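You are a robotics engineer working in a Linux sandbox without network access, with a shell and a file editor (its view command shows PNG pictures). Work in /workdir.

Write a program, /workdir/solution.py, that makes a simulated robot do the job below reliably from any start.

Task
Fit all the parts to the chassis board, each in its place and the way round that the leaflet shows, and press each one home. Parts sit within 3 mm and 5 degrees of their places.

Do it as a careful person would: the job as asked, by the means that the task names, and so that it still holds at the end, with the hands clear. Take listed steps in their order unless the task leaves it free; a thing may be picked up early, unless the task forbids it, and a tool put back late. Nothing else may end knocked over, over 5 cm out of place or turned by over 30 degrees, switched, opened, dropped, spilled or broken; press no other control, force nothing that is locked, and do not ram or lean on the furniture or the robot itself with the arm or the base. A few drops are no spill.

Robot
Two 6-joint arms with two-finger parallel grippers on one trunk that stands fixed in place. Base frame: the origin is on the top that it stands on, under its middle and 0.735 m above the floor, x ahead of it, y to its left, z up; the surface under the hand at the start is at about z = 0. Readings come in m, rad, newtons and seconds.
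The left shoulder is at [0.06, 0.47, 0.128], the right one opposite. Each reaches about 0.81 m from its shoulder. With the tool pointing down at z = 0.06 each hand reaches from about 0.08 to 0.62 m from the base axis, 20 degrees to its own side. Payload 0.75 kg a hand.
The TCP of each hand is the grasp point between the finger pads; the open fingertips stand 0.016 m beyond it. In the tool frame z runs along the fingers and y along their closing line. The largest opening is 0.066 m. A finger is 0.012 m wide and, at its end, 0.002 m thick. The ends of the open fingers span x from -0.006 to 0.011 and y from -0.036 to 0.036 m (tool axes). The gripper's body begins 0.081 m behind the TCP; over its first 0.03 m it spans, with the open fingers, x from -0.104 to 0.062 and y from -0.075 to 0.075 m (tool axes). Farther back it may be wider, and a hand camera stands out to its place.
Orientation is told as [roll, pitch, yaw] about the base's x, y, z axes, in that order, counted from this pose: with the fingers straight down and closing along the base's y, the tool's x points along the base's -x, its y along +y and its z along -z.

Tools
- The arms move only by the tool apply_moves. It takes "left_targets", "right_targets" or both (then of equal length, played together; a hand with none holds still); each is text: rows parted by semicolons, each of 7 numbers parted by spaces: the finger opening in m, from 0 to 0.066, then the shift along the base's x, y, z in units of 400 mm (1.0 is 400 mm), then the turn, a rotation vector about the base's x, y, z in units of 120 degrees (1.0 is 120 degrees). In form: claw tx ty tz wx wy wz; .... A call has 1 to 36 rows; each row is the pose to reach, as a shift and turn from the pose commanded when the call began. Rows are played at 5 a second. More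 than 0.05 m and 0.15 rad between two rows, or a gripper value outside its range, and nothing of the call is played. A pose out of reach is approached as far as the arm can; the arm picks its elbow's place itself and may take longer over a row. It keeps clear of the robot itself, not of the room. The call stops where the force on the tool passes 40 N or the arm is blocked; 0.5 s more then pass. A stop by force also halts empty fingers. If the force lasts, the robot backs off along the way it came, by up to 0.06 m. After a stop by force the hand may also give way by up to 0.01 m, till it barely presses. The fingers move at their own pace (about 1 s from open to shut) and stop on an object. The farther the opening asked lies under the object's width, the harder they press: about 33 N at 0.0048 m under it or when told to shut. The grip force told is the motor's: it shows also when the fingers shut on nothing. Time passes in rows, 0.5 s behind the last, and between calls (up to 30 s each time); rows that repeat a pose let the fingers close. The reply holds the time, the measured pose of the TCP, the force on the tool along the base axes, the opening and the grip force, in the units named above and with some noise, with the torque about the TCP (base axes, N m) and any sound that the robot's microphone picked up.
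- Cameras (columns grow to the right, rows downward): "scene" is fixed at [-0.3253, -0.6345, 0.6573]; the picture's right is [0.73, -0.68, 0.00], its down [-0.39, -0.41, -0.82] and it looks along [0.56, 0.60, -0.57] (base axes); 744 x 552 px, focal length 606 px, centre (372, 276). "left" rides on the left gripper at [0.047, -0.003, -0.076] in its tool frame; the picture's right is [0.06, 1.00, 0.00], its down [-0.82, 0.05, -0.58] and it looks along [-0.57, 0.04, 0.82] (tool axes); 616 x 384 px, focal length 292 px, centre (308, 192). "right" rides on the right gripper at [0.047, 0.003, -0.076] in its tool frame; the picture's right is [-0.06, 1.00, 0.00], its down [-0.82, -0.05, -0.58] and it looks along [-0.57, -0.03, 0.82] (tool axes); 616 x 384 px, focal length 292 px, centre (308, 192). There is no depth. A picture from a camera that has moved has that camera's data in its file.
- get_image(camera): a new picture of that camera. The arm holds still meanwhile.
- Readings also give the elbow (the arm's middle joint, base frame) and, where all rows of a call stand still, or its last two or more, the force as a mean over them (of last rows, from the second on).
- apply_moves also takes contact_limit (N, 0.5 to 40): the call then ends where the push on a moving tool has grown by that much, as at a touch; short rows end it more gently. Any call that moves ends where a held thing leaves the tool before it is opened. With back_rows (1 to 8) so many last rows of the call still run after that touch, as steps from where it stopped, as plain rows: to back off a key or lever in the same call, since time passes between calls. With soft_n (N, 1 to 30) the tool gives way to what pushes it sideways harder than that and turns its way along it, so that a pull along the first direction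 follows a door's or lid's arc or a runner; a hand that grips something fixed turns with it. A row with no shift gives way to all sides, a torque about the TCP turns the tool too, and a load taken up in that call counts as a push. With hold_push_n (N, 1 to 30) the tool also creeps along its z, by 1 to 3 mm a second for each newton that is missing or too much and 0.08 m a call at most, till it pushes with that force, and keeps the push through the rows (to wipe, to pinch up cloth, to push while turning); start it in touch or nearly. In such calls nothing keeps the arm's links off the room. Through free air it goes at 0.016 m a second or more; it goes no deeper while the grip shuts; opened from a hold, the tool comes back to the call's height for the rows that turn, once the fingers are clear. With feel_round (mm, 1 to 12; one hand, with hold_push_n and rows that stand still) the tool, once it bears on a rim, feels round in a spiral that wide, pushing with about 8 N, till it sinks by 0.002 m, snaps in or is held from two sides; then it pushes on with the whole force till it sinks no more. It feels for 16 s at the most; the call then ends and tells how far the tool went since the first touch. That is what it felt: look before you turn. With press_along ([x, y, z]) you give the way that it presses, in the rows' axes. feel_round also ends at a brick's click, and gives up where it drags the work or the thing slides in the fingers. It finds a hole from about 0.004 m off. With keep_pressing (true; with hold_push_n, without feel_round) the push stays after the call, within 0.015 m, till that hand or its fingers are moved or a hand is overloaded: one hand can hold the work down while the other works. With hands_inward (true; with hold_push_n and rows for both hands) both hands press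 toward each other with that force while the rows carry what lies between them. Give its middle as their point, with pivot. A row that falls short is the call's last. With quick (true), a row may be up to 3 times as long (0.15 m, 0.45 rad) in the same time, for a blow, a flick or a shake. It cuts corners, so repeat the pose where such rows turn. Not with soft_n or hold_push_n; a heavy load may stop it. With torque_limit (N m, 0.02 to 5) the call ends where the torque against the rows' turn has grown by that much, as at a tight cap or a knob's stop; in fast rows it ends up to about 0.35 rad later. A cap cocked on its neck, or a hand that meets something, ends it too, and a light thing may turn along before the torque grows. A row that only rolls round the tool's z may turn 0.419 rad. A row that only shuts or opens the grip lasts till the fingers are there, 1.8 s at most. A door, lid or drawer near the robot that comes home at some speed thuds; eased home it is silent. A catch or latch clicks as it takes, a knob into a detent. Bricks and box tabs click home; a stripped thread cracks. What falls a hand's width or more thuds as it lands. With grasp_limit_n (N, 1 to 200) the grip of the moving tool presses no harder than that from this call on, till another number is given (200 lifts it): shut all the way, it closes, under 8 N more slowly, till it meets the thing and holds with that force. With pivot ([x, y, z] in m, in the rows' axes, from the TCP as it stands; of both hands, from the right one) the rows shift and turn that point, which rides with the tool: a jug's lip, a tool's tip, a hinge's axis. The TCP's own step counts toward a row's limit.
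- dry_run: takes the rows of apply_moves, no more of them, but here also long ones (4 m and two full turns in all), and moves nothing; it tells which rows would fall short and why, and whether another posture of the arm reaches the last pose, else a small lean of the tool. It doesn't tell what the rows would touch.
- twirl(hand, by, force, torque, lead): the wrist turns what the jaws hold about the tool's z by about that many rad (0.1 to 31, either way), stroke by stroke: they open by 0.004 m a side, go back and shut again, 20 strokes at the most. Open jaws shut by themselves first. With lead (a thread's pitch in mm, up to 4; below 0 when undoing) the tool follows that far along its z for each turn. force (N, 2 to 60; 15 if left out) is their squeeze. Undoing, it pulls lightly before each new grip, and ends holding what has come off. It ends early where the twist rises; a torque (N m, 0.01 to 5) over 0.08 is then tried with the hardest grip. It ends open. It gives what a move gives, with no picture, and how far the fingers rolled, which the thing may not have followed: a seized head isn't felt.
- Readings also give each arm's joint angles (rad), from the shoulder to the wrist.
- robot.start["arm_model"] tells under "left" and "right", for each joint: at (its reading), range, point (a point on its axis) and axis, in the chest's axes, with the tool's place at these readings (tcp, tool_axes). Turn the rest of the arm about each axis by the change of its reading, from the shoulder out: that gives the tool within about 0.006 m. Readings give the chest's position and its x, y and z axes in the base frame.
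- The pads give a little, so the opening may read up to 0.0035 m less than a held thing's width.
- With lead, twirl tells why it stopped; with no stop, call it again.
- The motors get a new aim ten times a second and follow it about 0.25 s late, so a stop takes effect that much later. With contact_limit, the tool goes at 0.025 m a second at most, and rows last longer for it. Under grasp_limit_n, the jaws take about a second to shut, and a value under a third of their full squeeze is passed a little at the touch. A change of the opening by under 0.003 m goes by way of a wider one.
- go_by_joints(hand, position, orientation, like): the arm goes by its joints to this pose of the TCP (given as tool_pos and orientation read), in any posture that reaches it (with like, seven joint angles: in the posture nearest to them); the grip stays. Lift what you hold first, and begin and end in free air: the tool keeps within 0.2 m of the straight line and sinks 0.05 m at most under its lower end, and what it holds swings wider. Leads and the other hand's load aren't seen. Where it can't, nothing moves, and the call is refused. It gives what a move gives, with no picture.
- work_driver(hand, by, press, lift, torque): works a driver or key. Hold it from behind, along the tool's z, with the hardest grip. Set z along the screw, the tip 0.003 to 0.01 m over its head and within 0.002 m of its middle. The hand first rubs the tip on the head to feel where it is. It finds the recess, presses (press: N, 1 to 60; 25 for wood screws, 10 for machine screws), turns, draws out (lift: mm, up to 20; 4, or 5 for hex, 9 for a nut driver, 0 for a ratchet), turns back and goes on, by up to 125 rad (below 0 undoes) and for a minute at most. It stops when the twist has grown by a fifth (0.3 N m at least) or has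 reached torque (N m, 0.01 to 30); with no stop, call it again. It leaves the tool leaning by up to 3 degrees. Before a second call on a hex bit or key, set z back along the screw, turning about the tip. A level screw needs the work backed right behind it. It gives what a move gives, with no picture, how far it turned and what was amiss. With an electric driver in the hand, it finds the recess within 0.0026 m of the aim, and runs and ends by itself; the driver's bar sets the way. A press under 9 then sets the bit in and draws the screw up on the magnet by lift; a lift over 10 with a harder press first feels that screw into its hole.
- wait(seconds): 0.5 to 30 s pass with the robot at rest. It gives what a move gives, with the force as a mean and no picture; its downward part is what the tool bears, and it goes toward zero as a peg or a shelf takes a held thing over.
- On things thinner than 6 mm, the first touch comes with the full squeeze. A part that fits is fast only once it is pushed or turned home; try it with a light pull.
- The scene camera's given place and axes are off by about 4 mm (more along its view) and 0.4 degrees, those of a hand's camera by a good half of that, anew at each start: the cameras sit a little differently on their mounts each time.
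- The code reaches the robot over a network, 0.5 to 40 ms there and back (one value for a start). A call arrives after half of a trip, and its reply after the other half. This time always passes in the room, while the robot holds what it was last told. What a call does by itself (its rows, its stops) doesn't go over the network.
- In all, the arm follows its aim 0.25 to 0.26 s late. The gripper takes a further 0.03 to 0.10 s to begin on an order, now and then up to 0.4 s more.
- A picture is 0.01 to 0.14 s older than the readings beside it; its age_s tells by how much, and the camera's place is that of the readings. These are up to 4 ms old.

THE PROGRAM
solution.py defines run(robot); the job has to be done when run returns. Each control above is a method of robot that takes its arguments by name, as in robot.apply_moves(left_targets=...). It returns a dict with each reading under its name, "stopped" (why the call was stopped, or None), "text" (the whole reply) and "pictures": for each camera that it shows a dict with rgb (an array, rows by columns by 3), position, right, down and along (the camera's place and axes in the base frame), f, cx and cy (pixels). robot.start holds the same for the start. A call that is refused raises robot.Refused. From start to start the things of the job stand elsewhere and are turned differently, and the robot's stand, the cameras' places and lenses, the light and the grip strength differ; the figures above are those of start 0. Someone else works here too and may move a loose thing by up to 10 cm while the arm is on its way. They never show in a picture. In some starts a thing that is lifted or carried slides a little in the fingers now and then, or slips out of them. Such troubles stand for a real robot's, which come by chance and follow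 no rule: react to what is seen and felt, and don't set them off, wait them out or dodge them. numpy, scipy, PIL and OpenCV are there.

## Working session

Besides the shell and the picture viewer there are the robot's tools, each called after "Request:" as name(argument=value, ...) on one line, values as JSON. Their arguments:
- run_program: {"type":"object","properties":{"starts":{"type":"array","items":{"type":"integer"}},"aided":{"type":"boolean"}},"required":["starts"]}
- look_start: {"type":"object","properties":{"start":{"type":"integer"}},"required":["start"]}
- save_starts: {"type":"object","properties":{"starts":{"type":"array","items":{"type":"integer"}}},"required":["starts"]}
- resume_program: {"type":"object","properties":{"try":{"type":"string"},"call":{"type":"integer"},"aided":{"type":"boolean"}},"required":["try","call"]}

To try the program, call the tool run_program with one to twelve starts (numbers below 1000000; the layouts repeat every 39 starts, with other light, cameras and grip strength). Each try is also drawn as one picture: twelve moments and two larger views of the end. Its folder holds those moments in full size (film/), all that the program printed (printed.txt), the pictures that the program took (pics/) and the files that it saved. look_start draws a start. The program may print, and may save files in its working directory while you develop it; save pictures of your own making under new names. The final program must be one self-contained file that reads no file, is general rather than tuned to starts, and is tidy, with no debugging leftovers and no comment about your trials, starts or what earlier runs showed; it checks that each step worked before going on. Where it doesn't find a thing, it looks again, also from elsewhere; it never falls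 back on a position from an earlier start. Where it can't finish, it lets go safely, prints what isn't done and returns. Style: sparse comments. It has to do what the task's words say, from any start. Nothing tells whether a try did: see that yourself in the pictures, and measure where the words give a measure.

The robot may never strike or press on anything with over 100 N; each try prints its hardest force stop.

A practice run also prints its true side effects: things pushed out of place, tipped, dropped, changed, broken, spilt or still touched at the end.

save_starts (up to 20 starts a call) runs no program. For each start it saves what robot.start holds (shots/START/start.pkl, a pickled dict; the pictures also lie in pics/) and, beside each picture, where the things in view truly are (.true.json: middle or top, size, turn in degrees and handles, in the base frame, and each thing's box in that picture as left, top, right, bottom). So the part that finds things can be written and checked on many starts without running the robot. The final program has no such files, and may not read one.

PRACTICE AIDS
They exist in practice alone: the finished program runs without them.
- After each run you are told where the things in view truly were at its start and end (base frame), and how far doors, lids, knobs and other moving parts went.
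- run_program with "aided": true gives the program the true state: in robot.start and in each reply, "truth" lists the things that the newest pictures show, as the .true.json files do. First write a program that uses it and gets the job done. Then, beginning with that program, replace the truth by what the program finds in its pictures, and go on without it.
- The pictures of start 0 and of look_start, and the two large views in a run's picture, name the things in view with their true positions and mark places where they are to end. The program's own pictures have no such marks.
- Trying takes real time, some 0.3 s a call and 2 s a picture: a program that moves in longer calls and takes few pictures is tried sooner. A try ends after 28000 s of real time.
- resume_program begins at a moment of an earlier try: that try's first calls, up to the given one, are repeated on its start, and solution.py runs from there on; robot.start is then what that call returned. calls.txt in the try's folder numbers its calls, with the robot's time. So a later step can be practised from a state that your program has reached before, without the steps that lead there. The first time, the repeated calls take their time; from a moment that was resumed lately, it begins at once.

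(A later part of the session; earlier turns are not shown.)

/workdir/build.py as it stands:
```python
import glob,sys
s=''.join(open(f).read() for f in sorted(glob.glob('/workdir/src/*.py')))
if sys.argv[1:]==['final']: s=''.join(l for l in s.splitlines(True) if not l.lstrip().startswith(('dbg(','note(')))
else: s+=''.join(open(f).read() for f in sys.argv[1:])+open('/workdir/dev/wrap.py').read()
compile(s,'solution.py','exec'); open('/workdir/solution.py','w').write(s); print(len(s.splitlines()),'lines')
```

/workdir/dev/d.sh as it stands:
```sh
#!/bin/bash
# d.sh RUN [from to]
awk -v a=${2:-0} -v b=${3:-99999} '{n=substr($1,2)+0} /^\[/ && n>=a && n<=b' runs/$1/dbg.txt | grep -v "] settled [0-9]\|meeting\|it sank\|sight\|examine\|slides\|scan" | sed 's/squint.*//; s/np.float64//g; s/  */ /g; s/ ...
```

Request:
run_program(starts=[128,11,50,89,167], aided=true)

```text
start 128: the program ran to its end; ended at 513 s after 237 calls; force stops 0; side effects: none; picture: runs/030_start128/film.png
truly, at the start (base frame, m): chassis board middle [0.355, 0.03, 0.027], turned -90.0 degrees; green module card middle [0.462, 0.31, 0.043], turned -90.0 degrees; red module card middle [0.38, -0.18, 0.043], turned -90.0 degrees; blue module card middle [0.298, 0.38, 0.043], turned -90.0 degrees; yellow module card middle [0.462, -0.18, 0.043], turned -90.0 degrees; flyback transformer middle [0.553, 0.288, 0.018], turned -4.0 degrees; silver heat sink middle [0.56, -0.378, 0.009], turned -108.0 degrees; yellow transformer middle [0.455, -0.39, 0.014], turned 25.0 degrees; gold heat sink middle [0.267, 0.185, 0.029], turned 0.0 degrees; tuner can middle [0.374, 0.47, 0.023], turned 154.0 degrees; large blue capacitor middle [0.481, -0.439, 0.013], turned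 -16.0 degrees; delay line middle [0.392, 0.189, 0.02], turned 0.0 degrees; long chip middle [0.268, -0.402, 0.008], turned -121.0 degrees; mains choke middle [0.524, -0.045, 0.015], turned 90.0 degrees; fuse carrier middle [0.221, 0.333, 0.022], turned -112.0 degrees; blue relay middle [0.348, -0.132, 0.025], turned 132.0 degrees
truly, at the end (base frame, m): chassis board middle [0.355, 0.03, 0.027], turned -90.0 degrees; green module card middle [0.462, 0.31, 0.043], turned -90.0 degrees; red module card middle [0.38, -0.18, 0.043], turned -90.0 degrees; blue module card middle [0.298, 0.38, 0.043], turned -90.0 degrees; yellow module card middle [0.462, -0.18, 0.043], turned -90.0 degrees; flyback transformer middle [0.376, 0.13, 0.061], turned -90.0 degrees; silver heat sink middle [0.56, -0.378, 0.009], turned -108.0 degrees; yellow transformer middle [0.455, -0.39, 0.014], turned 25.0 degrees; gold heat sink middle [0.267, 0.186, 0.029], turned 0.0 degrees; tuner can middle [0.374, 0.47, 0.023], turned 154.0 degrees; large blue capacitor middle [0.481, -0.439, 0.013], turned -16.0 degrees; small brown capacitor middle [0.323, 0.087, 0.049], turned -90.0 degrees; delay line middle [0.392, 0.189, 0.02], turned 0.0 degrees; long chip middle [0.268, -0.402, 0.008], turned -121.0 degrees; mains choke middle [0.524, -0.045, 0.015], turned 90.0 degrees; fuse carrier middle [0.221, 0.333, 0.022], turned -112.0 degrees
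brown capacitor: it has slid in the fingers
FITTED ['flyback transformer', 'brown capacitor']
Not fitted: green card, red card, blue card, yellow card, silver heat sink, yellow transformer, gold heat sink, tuner, blue capacitor, delay line, long chip, mains choke, fuse carrier, relay, thermistor, short chip
real 637 in calls 584, calls 237 pics 72 sim 512

start 11: the program ran to its end; ended at 383 s after 171 calls; force stops 0; side effects: none; picture: runs/030_start11/film.png
truly, at the start (base frame, m): chassis board middle [0.355, 0.03, 0.027], turned -90.0 degrees; green module card middle [0.462, 0.31, 0.043], turned -90.0 degrees; red module card middle [0.38, -0.18, 0.043], turned -90.0 degrees; blue module card middle [0.298, 0.38, 0.043], turned -90.0 degrees; yellow module card middle [0.462, -0.18, 0.043], turned -90.0 degrees; flyback transformer middle [0.553, 0.288, 0.018], turned -4.0 degrees; silver heat sink middle [0.561, -0.378, 0.009], turned -108.0 degrees; yellow transformer middle [0.455, -0.39, 0.014], turned 25.0 degrees; gold heat sink middle [0.267, 0.186, 0.029], turned 0.0 degrees; tuner can middle [0.374, 0.47, 0.023], turned 154.0 degrees; large blue capacitor middle [0.481, -0.439, 0.013], turned -16.0 degrees; delay line middle [0.392, 0.189, 0.02], turned 0.0 degrees; long chip middle [0.268, -0.402, 0.008], turned -121.0 degrees; mains choke middle [0.524, -0.045, 0.015], turned 90.0 degrees; fuse carrier middle [0.221, 0.333, 0.022], turned -112.0 degrees; blue relay middle [0.348, -0.132, 0.025], turned 132.0 degrees
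truly, at the end (base frame, m): chassis board middle [0.355, 0.03, 0.027], turned -90.0 degrees; green module card middle [0.462, 0.31, 0.043], turned -90.0 degrees; red module card middle [0.38, -0.18, 0.043], turned -90.0 degrees; blue module card middle [0.298, 0.38, 0.043], turned -90.0 degrees; yellow module card middle [0.462, -0.18, 0.043], turned -90.0 degrees; flyback transformer middle [0.375, 0.13, 0.062], turned -90.0 degrees; silver heat sink middle [0.561, -0.378, 0.009], turned -108.0 degrees; yellow transformer middle [0.455, -0.39, 0.014], turned 25.0 degrees; gold heat sink middle [0.267, 0.186, 0.029], turned 0.0 degrees; tuner can middle [0.374, 0.47, 0.023], turned 154.0 degrees; large blue capacitor middle [0.481, -0.439, 0.013], turned -16.0 degrees; small brown capacitor middle [0.612, 0.193, 0.013], turned -123.0 degrees; delay line middle [0.392, 0.189, 0.02], turned 0.0 degrees; long chip middle [0.268, -0.402, 0.008], turned -121.0 degrees; mains choke middle [0.524, -0.045, 0.015], turned 90.0 degrees; fuse carrier middle [0.221, 0.333, 0.022], turned -112.0 degrees
brown capacitor: no hand can get at it
FITTED ['flyback transformer']
Not fitted: green card, red card, blue card, yellow card, silver heat sink, yellow transformer, gold heat sink, tuner, blue capacitor, brown capacitor, delay line, long chip, mains choke, fuse carrier, relay, thermistor, short chip
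real 494 in calls 436, calls 171 pics 56 sim 383

start 50: the program ran to its end; ended at 530 s after 227 calls; force stops 0; side effects: none; picture: runs/030_start50/film.png
truly, at the start (base frame, m): chassis board middle [0.355, 0.03, 0.027], turned -90.0 degrees; green module card middle [0.462, 0.31, 0.043], turned -90.0 degrees; red module card middle [0.38, -0.18, 0.043], turned -90.0 degrees; blue module card middle [0.298, 0.38, 0.043], turned -90.0 degrees; yellow module card middle [0.462, -0.18, 0.043], turned -90.0 degrees; flyback transformer middle [0.553, 0.288, 0.018], turned -4.0 degrees; silver heat sink middle [0.56, -0.378, 0.009], turned -108.0 degrees; yellow transformer middle [0.455, -0.39, 0.014], turned 25.0 degrees; gold heat sink middle [0.267, 0.185, 0.029], turned 0.0 degrees; tuner can middle [0.374, 0.47, 0.023], turned 154.0 degrees; large blue capacitor middle [0.481, -0.439, 0.013], turned -16.0 degrees; delay line middle [0.392, 0.189, 0.02], turned 0.0 degrees; long chip middle [0.268, -0.402, 0.008], turned -121.0 degrees; mains choke middle [0.524, -0.045, 0.015], turned 90.0 degrees; fuse carrier middle [0.221, 0.333, 0.022], turned -112.0 degrees; blue relay middle [0.348, -0.132, 0.025], turned 132.0 degrees
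truly, at the end (base frame, m): chassis board middle [0.355, 0.03, 0.027], turned -90.0 degrees; green module card middle [0.462, 0.31, 0.043], turned -90.0 degrees; red module card middle [0.392, -0.184, 0.029], turned -86.0 degrees; blue module card middle [0.298, 0.38, 0.043], turned -90.0 degrees; yellow module card middle [0.432, -0.183, 0.027], turned -91.0 degrees; flyback transformer middle [0.376, 0.13, 0.061], turned -90.0 degrees; gold heat sink middle [0.267, 0.186, 0.028], turned 0.0 degrees; tuner can middle [0.374, 0.47, 0.023], turned 154.0 degrees; small brown capacitor middle [-0.033, -0.321, 0.01], turned -40.0 degrees; delay line middle [0.392, 0.189, 0.02], turned 0.0 degrees; mains choke middle [0.525, -0.045, 0.013], turned 90.0 degrees; fuse carrier middle [0.221, 0.333, 0.022], turned -112.0 degrees; blue relay middle [0.359, -0.13, 0.021], turned 132.0 degrees; white thermistor middle [0.196, -0.242, 0.012], turned -128.0 degrees; short chip middle [0.241, 0.275, 0.02], turned -29.0 degrees; chassis leaflet middle [0.44, -0.402, 0.048], turned 27.0 degrees
brown capacitor: the arm was stopped
brown capacitor: it slipped out of the fingers
The job takes too long.
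Not fitted: green card, red card, blue card, yellow card, silver heat sink, yellow transformer, gold heat sink, tuner, blue capacitor, brown capacitor, delay line, long chip, mains choke, fuse carrier, relay, thermistor, short chip
real 701 in calls 624, calls 227 pics 75 sim 530

start 89: the program ran to its end; ended at 541 s after 250 calls; force stops 0; side effects: none; picture: runs/030_start89/film.png
truly, at the start (base frame, m): chassis board middle [0.355, 0.03, 0.027], turned -90.0 degrees; green module card middle [0.462, 0.31, 0.043], turned -90.0 degrees; red module card middle [0.38, -0.18, 0.043], turned -90.0 degrees; blue module card middle [0.298, 0.38, 0.043], turned -90.0 degrees; yellow module card middle [0.462, -0.18, 0.043], turned -90.0 degrees; flyback transformer middle [0.553, 0.288, 0.018], turned -4.0 degrees; silver heat sink middle [0.56, -0.378, 0.009], turned -108.0 degrees; yellow transformer middle [0.455, -0.39, 0.014], turned 25.0 degrees; gold heat sink middle [0.267, 0.185, 0.029], turned 0.0 degrees; tuner can middle [0.374, 0.47, 0.023], turned 154.0 degrees; large blue capacitor middle [0.481, -0.439, 0.013], turned -16.0 degrees; delay line middle [0.392, 0.189, 0.02], turned 0.0 degrees; long chip middle [0.268, -0.402, 0.008], turned -121.0 degrees; mains choke middle [0.524, -0.045, 0.015], turned 90.0 degrees; fuse carrier middle [0.221, 0.333, 0.022], turned -112.0 degrees; blue relay middle [0.348, -0.132, 0.025], turned 132.0 degrees
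truly, at the end (base frame, m): chassis board middle [0.355, 0.03, 0.027], turned -90.0 degrees; green module card middle [0.462, 0.31, 0.043], turned -90.0 degrees; red module card middle [0.38, -0.18, 0.043], turned -90.0 degrees; blue module card middle [0.298, 0.38, 0.043], turned -90.0 degrees; yellow module card middle [0.462, -0.18, 0.043], turned -90.0 degrees; flyback transformer middle [0.375, 0.13, 0.062], turned -90.0 degrees; silver heat sink middle [0.56, -0.378, 0.009], turned -108.0 degrees; yellow transformer middle [0.455, -0.39, 0.014], turned 25.0 degrees; gold heat sink middle [0.267, 0.186, 0.029], turned 0.0 degrees; large blue capacitor middle [0.481, -0.439, 0.013], turned -16.0 degrees; small brown capacitor middle [0.327, 0.269, 0.033], turned 135.0 degrees; delay line middle [0.392, 0.189, 0.02], turned 0.0 degrees; long chip middle [0.268, -0.402, 0.008], turned -121.0 degrees; mains choke middle [0.524, -0.045, 0.015], turned 90.0 degrees; fuse carrier middle [0.221, 0.333, 0.022], turned -112.0 degrees; blue relay middle [0.348, -0.132, 0.025], turned 132.0 degrees
brown capacitor: it has slid in the fingers
The job takes too long.
Not fitted: green card, red card, blue card, yellow card, silver heat sink, yellow transformer, gold heat sink, tuner, blue capacitor, brown capacitor, delay line, long chip, mains choke, fuse carrier, relay, thermistor, short chip
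real 678 in calls 619, calls 250 pics 77 sim 541

start 167: the program ran to its end; ended at 532 s after 229 calls; force stops 0; side effects: none; picture: runs/030_start167/film.png
truly, at the start (base frame, m): chassis board middle [0.355, 0.03, 0.027], turned -90.0 degrees; green module card middle [0.462, 0.31, 0.043], turned -90.0 degrees; red module card middle [0.38, -0.18, 0.043], turned -90.0 degrees; blue module card middle [0.298, 0.38, 0.043], turned -90.0 degrees; yellow module card middle [0.462, -0.18, 0.043], turned -90.0 degrees; flyback transformer middle [0.553, 0.288, 0.018], turned -4.0 degrees; silver heat sink middle [0.56, -0.378, 0.009], turned -108.0 degrees; yellow transformer middle [0.455, -0.39, 0.014], turned 25.0 degrees; gold heat sink middle [0.267, 0.185, 0.029], turned 0.0 degrees; tuner can middle [0.374, 0.47, 0.023], turned 154.0 degrees; large blue capacitor middle [0.481, -0.439, 0.013], turned -16.0 degrees; delay line middle [0.392, 0.189, 0.02], turned 0.0 degrees; long chip middle [0.268, -0.402, 0.008], turned -121.0 degrees; mains choke middle [0.524, -0.045, 0.015], turned 90.0 degrees; fuse carrier middle [0.221, 0.333, 0.022], turned -112.0 degrees; blue relay middle [0.348, -0.132, 0.025], turned 132.0 degrees
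truly, at the end (base frame, m): chassis board middle [0.355, 0.03, 0.027], turned -90.0 degrees; green module card middle [0.462, 0.31, 0.043], turned -90.0 degrees; red module card middle [0.38, -0.18, 0.043], turned -90.0 degrees; blue module card middle [0.298, 0.38, 0.043], turned -90.0 degrees; yellow module card middle [0.462, -0.18, 0.043], turned -90.0 degrees; flyback transformer middle [0.375, 0.13, 0.062], turned -90.0 degrees; silver heat sink middle [0.56, -0.378, 0.009], turned -108.0 degrees; yellow transformer middle [0.455, -0.39, 0.014], turned 25.0 degrees; gold heat sink middle [0.267, 0.186, 0.029], turned 0.0 degrees; tuner can middle [0.374, 0.47, 0.023], turned 154.0 degrees; large blue capacitor middle [0.481, -0.439, 0.013], turned -16.0 degrees; delay line middle [0.392, 0.189, 0.02], turned 0.0 degrees; long chip middle [0.268, -0.402, 0.008], turned -121.0 degrees; mains choke middle [0.525, -0.045, 0.013], turned 90.0 degrees; fuse carrier middle [0.221, 0.333, 0.022], turned -112.0 degrees; blue relay middle [0.348, -0.132, 0.025], turned 132.0 degrees
brown capacitor: the fingers did not get hold of it
The job takes too long.
Not fitted: green card, red card, blue card, yellow card, silver heat sink, yellow transformer, gold heat sink, tuner, blue capacitor, brown capacitor, delay line, long chip, mains choke, fuse carrier, relay, thermistor, short chip
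real 611 in calls 532, calls 229 pics 76 sim 532
```

View /workdir/runs/030_start50/film.png

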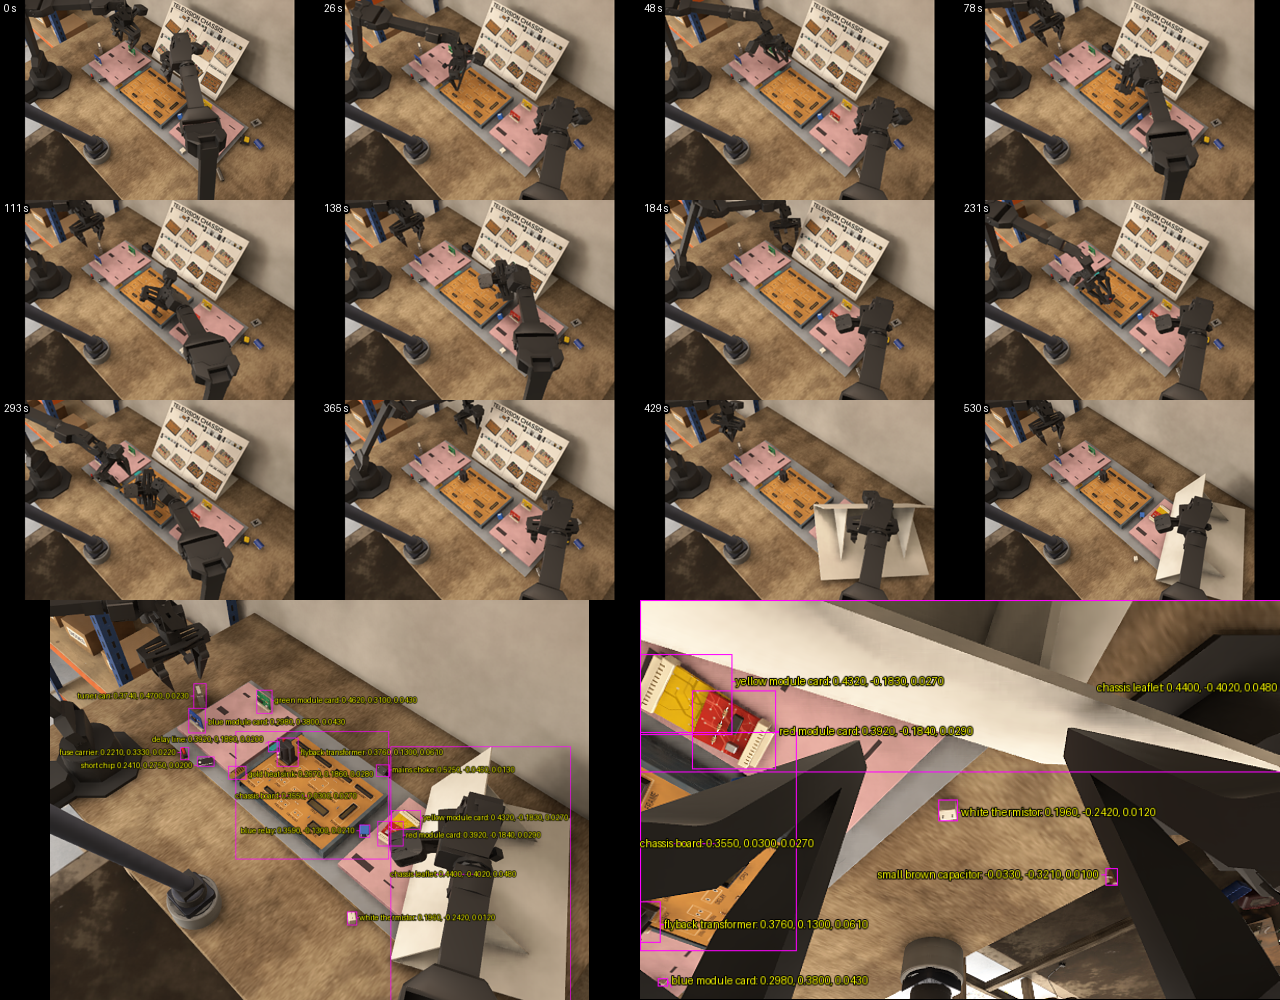

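```bash
cd /workdir; cp solution_027.py solution.py; for s in 50 11 167; do echo == $s; bash dev/d.sh 030_start$s | awk '/under/{f=1} f' | tail -60; done
```

```text
== 50
[160] under [-1.41 -8.37 -0. ] [(0.7750796725921659), (0.7742469580127668), (0.7743698948369538), (0.525615349097611)]
[160] ===== brown capacitor
[166] LOCATED brown capacitor [569.78 222.02 13.98] moved [-0.12 -0.44 -0.95] up [-0.75 0.66 -0. ] share 0.68 lead 0.79
[166] pick None 40 pad None spare None
[166] pick None 40 pad None spare None
[166] pick None 40 pad None spare None
[166] pick None 40 pad None spare None
[166] askew 0 6.49 [0.09 0.14 -0.59] 42.33 19.99 [0.03 -0.51 -0.86]
[170] pre [0.15 0.63 -0.07] 0.38 share 0.57 3.19
[173] width 24.0 for 19.99
[182] reply {'stopped': 'stopped in row 6 (left hand): the arm was blocked; the commanded pose is now the measured one'}
[183] SETBACK the arm was stopped
[185] reply {'stopped': 'stopped in row 15 (left hand): the held thing left the tool; the commanded pose is now the measured one'}
[186] SETBACK it slipped out of the fingers
[186] ===== brown capacitor
== 11
[164] under [5.02 -10.39 0. ] [(0.6993410294763354), (0.6951981212524234), (0.44894286631849833), (0.49483588734425676)]
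[164] ===== brown capacitor
[170] LOCATED brown capacitor [611.6 192.62 13.88] moved [0.15 -0.66 -0.68] up [-0.83 0.56 -0.01] share 0.45 lead 0.68
[170] pick None 40 pad None spare None
[170] pick None 40 pad None spare None
[170] pick None 40 pad None spare None
[170] pick None 40 pad None spare None
[170] askew 0 inf [0.19 -0.04 -0.32] 36.74 32.6 [0.02 0.36 -0.93]
[170] askew 0 inf [0.07 -0.1 0. ] 22.91 20.4 [0.74 -0.54 -0.41]
[170] askew 0 inf [0.19 0.14 -0.43] 43.37 32.6 [0.41 0.87 -0.27]
[170] askew 0 inf [0.19 -0.01 -0.02] 21.35 19.99 [-0.06 -0.54 -0.84]
[170] SETBACK no hand can get at it
== 167
[170] under [1.97 -11.12 -0. ] [(0.6495094320739611), (0.6053462570275998), (0.5876452829203318), (0.5848491076845628)]
[170] ===== brown capacitor
[180] LOCATED brown capacitor [570.88 224.72 16.01] moved [0.2 0.14 -0.18] up [-0.76 0.65 0. ] share 0.64 lead 0.75
[180] pick None 40 pad None spare None
[180] pick None 40 pad None spare None
[180] pick None 40 pad None spare None
[180] pick None 40 pad None spare None
[180] askew 0 6.25 [0.23 0.02 -0.67] 45.74 19.99 [0.03 -0.6 -0.8 ]
[183] pre [-0.79 -0.67 -0.2 ] 0.2 share 0.67 6.94
[187] width 4.3 for 19.99
[189] SETBACK the fingers did not get hold of it
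[189] ===== brown capacitor
[198] LOCATED brown capacitor [572.99 217.13 8.48] moved [2.11 -7.59 -7.53] up [-0.06 0.7 0.72] share 0.04 lead 0.28
```

```bash
cd /workdir; rm -rf src_leaflet; mv src src_leaflet; cp -r src_027 src; python3 build.py final; cmp solution.py solution_027.py && echo "identical to the tested file"; ls runs/027_start124 | head; for f in runs/027_start124/*.py; do [ -f "$f" ] && cmp "$f" solution.py && echo "same as $f"; done
wc -l solution.py; awk 'length>120' solution.py | wc -l
echo '--- leftovers'; grep -nE "dbg|note\(|truth|open\(|pickle|\.save|imwrite|np\.load|json" solution.py
echo '--- imports'; grep -nE "^(import|from) " solution.py
echo '--- comments'; grep -nE "#" solution.py
echo '--- prints'; grep -n "print(" solution.py
python3 -c "import solution; print(callable(solution.run))"
echo '--- results'; for d in runs/027_start*; do echo "$d: $(tail -1 $d/printed.txt)"; done
```

```text
2382 lines
identical to the tested file
calls.txt
film
film.png
pics
printed.txt
solution.py
same as runs/027_start124/solution.py
2382 solution.py
0
--- leftovers
1808:    """Takes the best sightings that agree with each other for the truth."""
--- imports
6:import copy
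7:import itertools
8:from functools import cached_property, lru_cache
10:import cv2
11:import numpy as np
12:from scipy import ndimage
13:from scipy.sparse.csgraph import dijkstra
14:from scipy.spatial import ConvexHull, cKDTree
15:from scipy.spatial.transform import Rotation
--- comments
22:# ---------------------------------------------------------------- poses and kinematics
159:# ---------------------------------------------------------------- colours
161:# Mean tint (log brightness, red against blue, green), then the spread of brightness, saturation and hue.
210:# ---------------------------------------------------------------- solid models
487:# ---------------------------------------------------------------- pictures
651:# ---------------------------------------------------------------- the pose of a part
827:# ---------------------------------------------------------------- chassis, mat and leaflet
897:# ---------------------------------------------------------------- an arm
1096:# ---------------------------------------------------------------- ways to hold a part
1336:# ---------------------------------------------------------------- moving and looking
1659:# ---------------------------------------------------------------- finding the parts
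1892:# ---------------------------------------------------------------- handling a part
2103:# ---------------------------------------------------------------- setting a part in
2215:# ---------------------------------------------------------------- the job
--- prints
2222:        print(f'{part.name}: {setback}')
2380:            print(reason)
2382:    print('Not fitted: ' + ', '.join(missing) if missing else 'All parts are fitted.')
True
--- results
runs/027_start117: All parts are fitted.
runs/027_start124: All parts are fitted.
runs/027_start125: All parts are fitted.
runs/027_start128: Not fitted: brown capacitor
runs/027_start132: All parts are fitted.
runs/027_start136: All parts are fitted.
runs/027_start137: All parts are fitted.
runs/027_start138: All parts are fitted.
runs/027_start146: All parts are fitted.
runs/027_start147: All parts are fitted.
runs/027_start150: All parts are fitted.
runs/027_start152: All parts are fitted.
```

```bash
cd /workdir; cat runs/027_start*/printed.txt | sed 's/^[^:]*: //' | sort | uniq -c | sort -rn | head -20; grep -l "slipped" runs/027_start*/printed.txt; tail -75 solution.py
```

```text
     24 it would not go home
     21 the fingers did not get hold of it
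     21 it has slid in the fingers
     11 All parts are fitted.
      3 it is nowhere to be seen
      2 it is no longer where it was
      1 no hand can get at it
      1 it slipped out of the fingers
      1 brown capacitor
runs/027_start125/printed.txt
    if not shots:
        raise Setback('no camera can get at the board')
    views = [shot.view(bench.scenery()) for shot in shots]
    fits = [refine(PRINT, bench.chassis, views, (18, 12, 8, 5, 3, 2, 1.5)[k:], ON_TABLE) for k in (0, 2, 4)]
    best = max(fits, key=lambda T: edge_support(PRINT, T, views)[0])
    if edge_support(PRINT, best, views)[0] > edge_support(PRINT, bench.chassis, views)[0] + 0.1:
        bench.chassis = best
    faults = {}
    for part in bench.fitted:
        views, seat = [shot.view(bench.scenery(part)) for shot in shots], bench.chassis @ part.seat
        (T, found, most), twin = (assess(part, start, views, (3, 2, 1.5, 1)) for start in (seat, seat @ HALF_TURN))
        wrong = found < 0.15 * most or (twin[1] > found + 0.05 * most and not part.symmetric)
        faults[part] = wrong + norm(at(T, part.centre) - at(seat, part.centre))
    count = max(bench.unfastened, sum(fault > 1 for fault in faults.values()))
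    for part in sorted(faults, key=faults.get, reverse=True)[:count]:
        bench.fitted.remove(part)
        bench.loose[part] = Sighting(part, bench.chassis @ part.seat, CONVINCING, 0)
    bench.board_in_doubt = False


def advance(bench, part):
    if bench.board_in_doubt:
        check_board(bench)
        return
    empty_hands(bench, part)
    holder = next((arm for arm in bench.arms if arm.part), None)
    if holder:
        carry_on(bench, holder)
    else:
        take(bench, part)


def fit(bench, part):
    for _ in range(16):
        if isinstance(attempt(advance, bench, part), Impasse) or (part in bench.fitted and not bench.board_in_doubt):
            return


def assemble(bench):
    find_bearings(bench)
    search(bench, near_mat(bench, 0.12), PARTS)
    clear_ahead(bench)
    tries = dict.fromkeys(PARTS, 0)
    queue = [(part, k) for step in STEPS for k in (0, 1) for part in step] + [(part, 2) for part in PARTS]
    for _ in range(2):
        while part := next((p for p, k in queue if p not in bench.fitted and tries[p] == k), None):
            if tries[part] == 1:
                attempt(look_elsewhere, bench, part)
            tries[part] += 1
            fit(bench, part)
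        check_board(bench)
        if len(bench.fitted) == len(PARTS):
            return


def let_go(bench):
    for arm in bench.arms * 3:
        if arm.part:
            attempt(lambda *_: put_down(bench, arm), bench, arm.part)


def stand_back(bench):
    for arm in bench.arms * 2:
        bench.park(arm)


def run(robot):
    bench = Bench(robot)
    for stage in (assemble, let_go, stand_back):
        try:
            stage(bench)
        except (Setback, Halt, ValueError, robot.Refused) as reason:
            print(reason)
    missing = [part.name for part in PARTS if part not in bench.fitted]
    print('Not fitted: ' + ', '.join(missing) if missing else 'All parts are fitted.')
```

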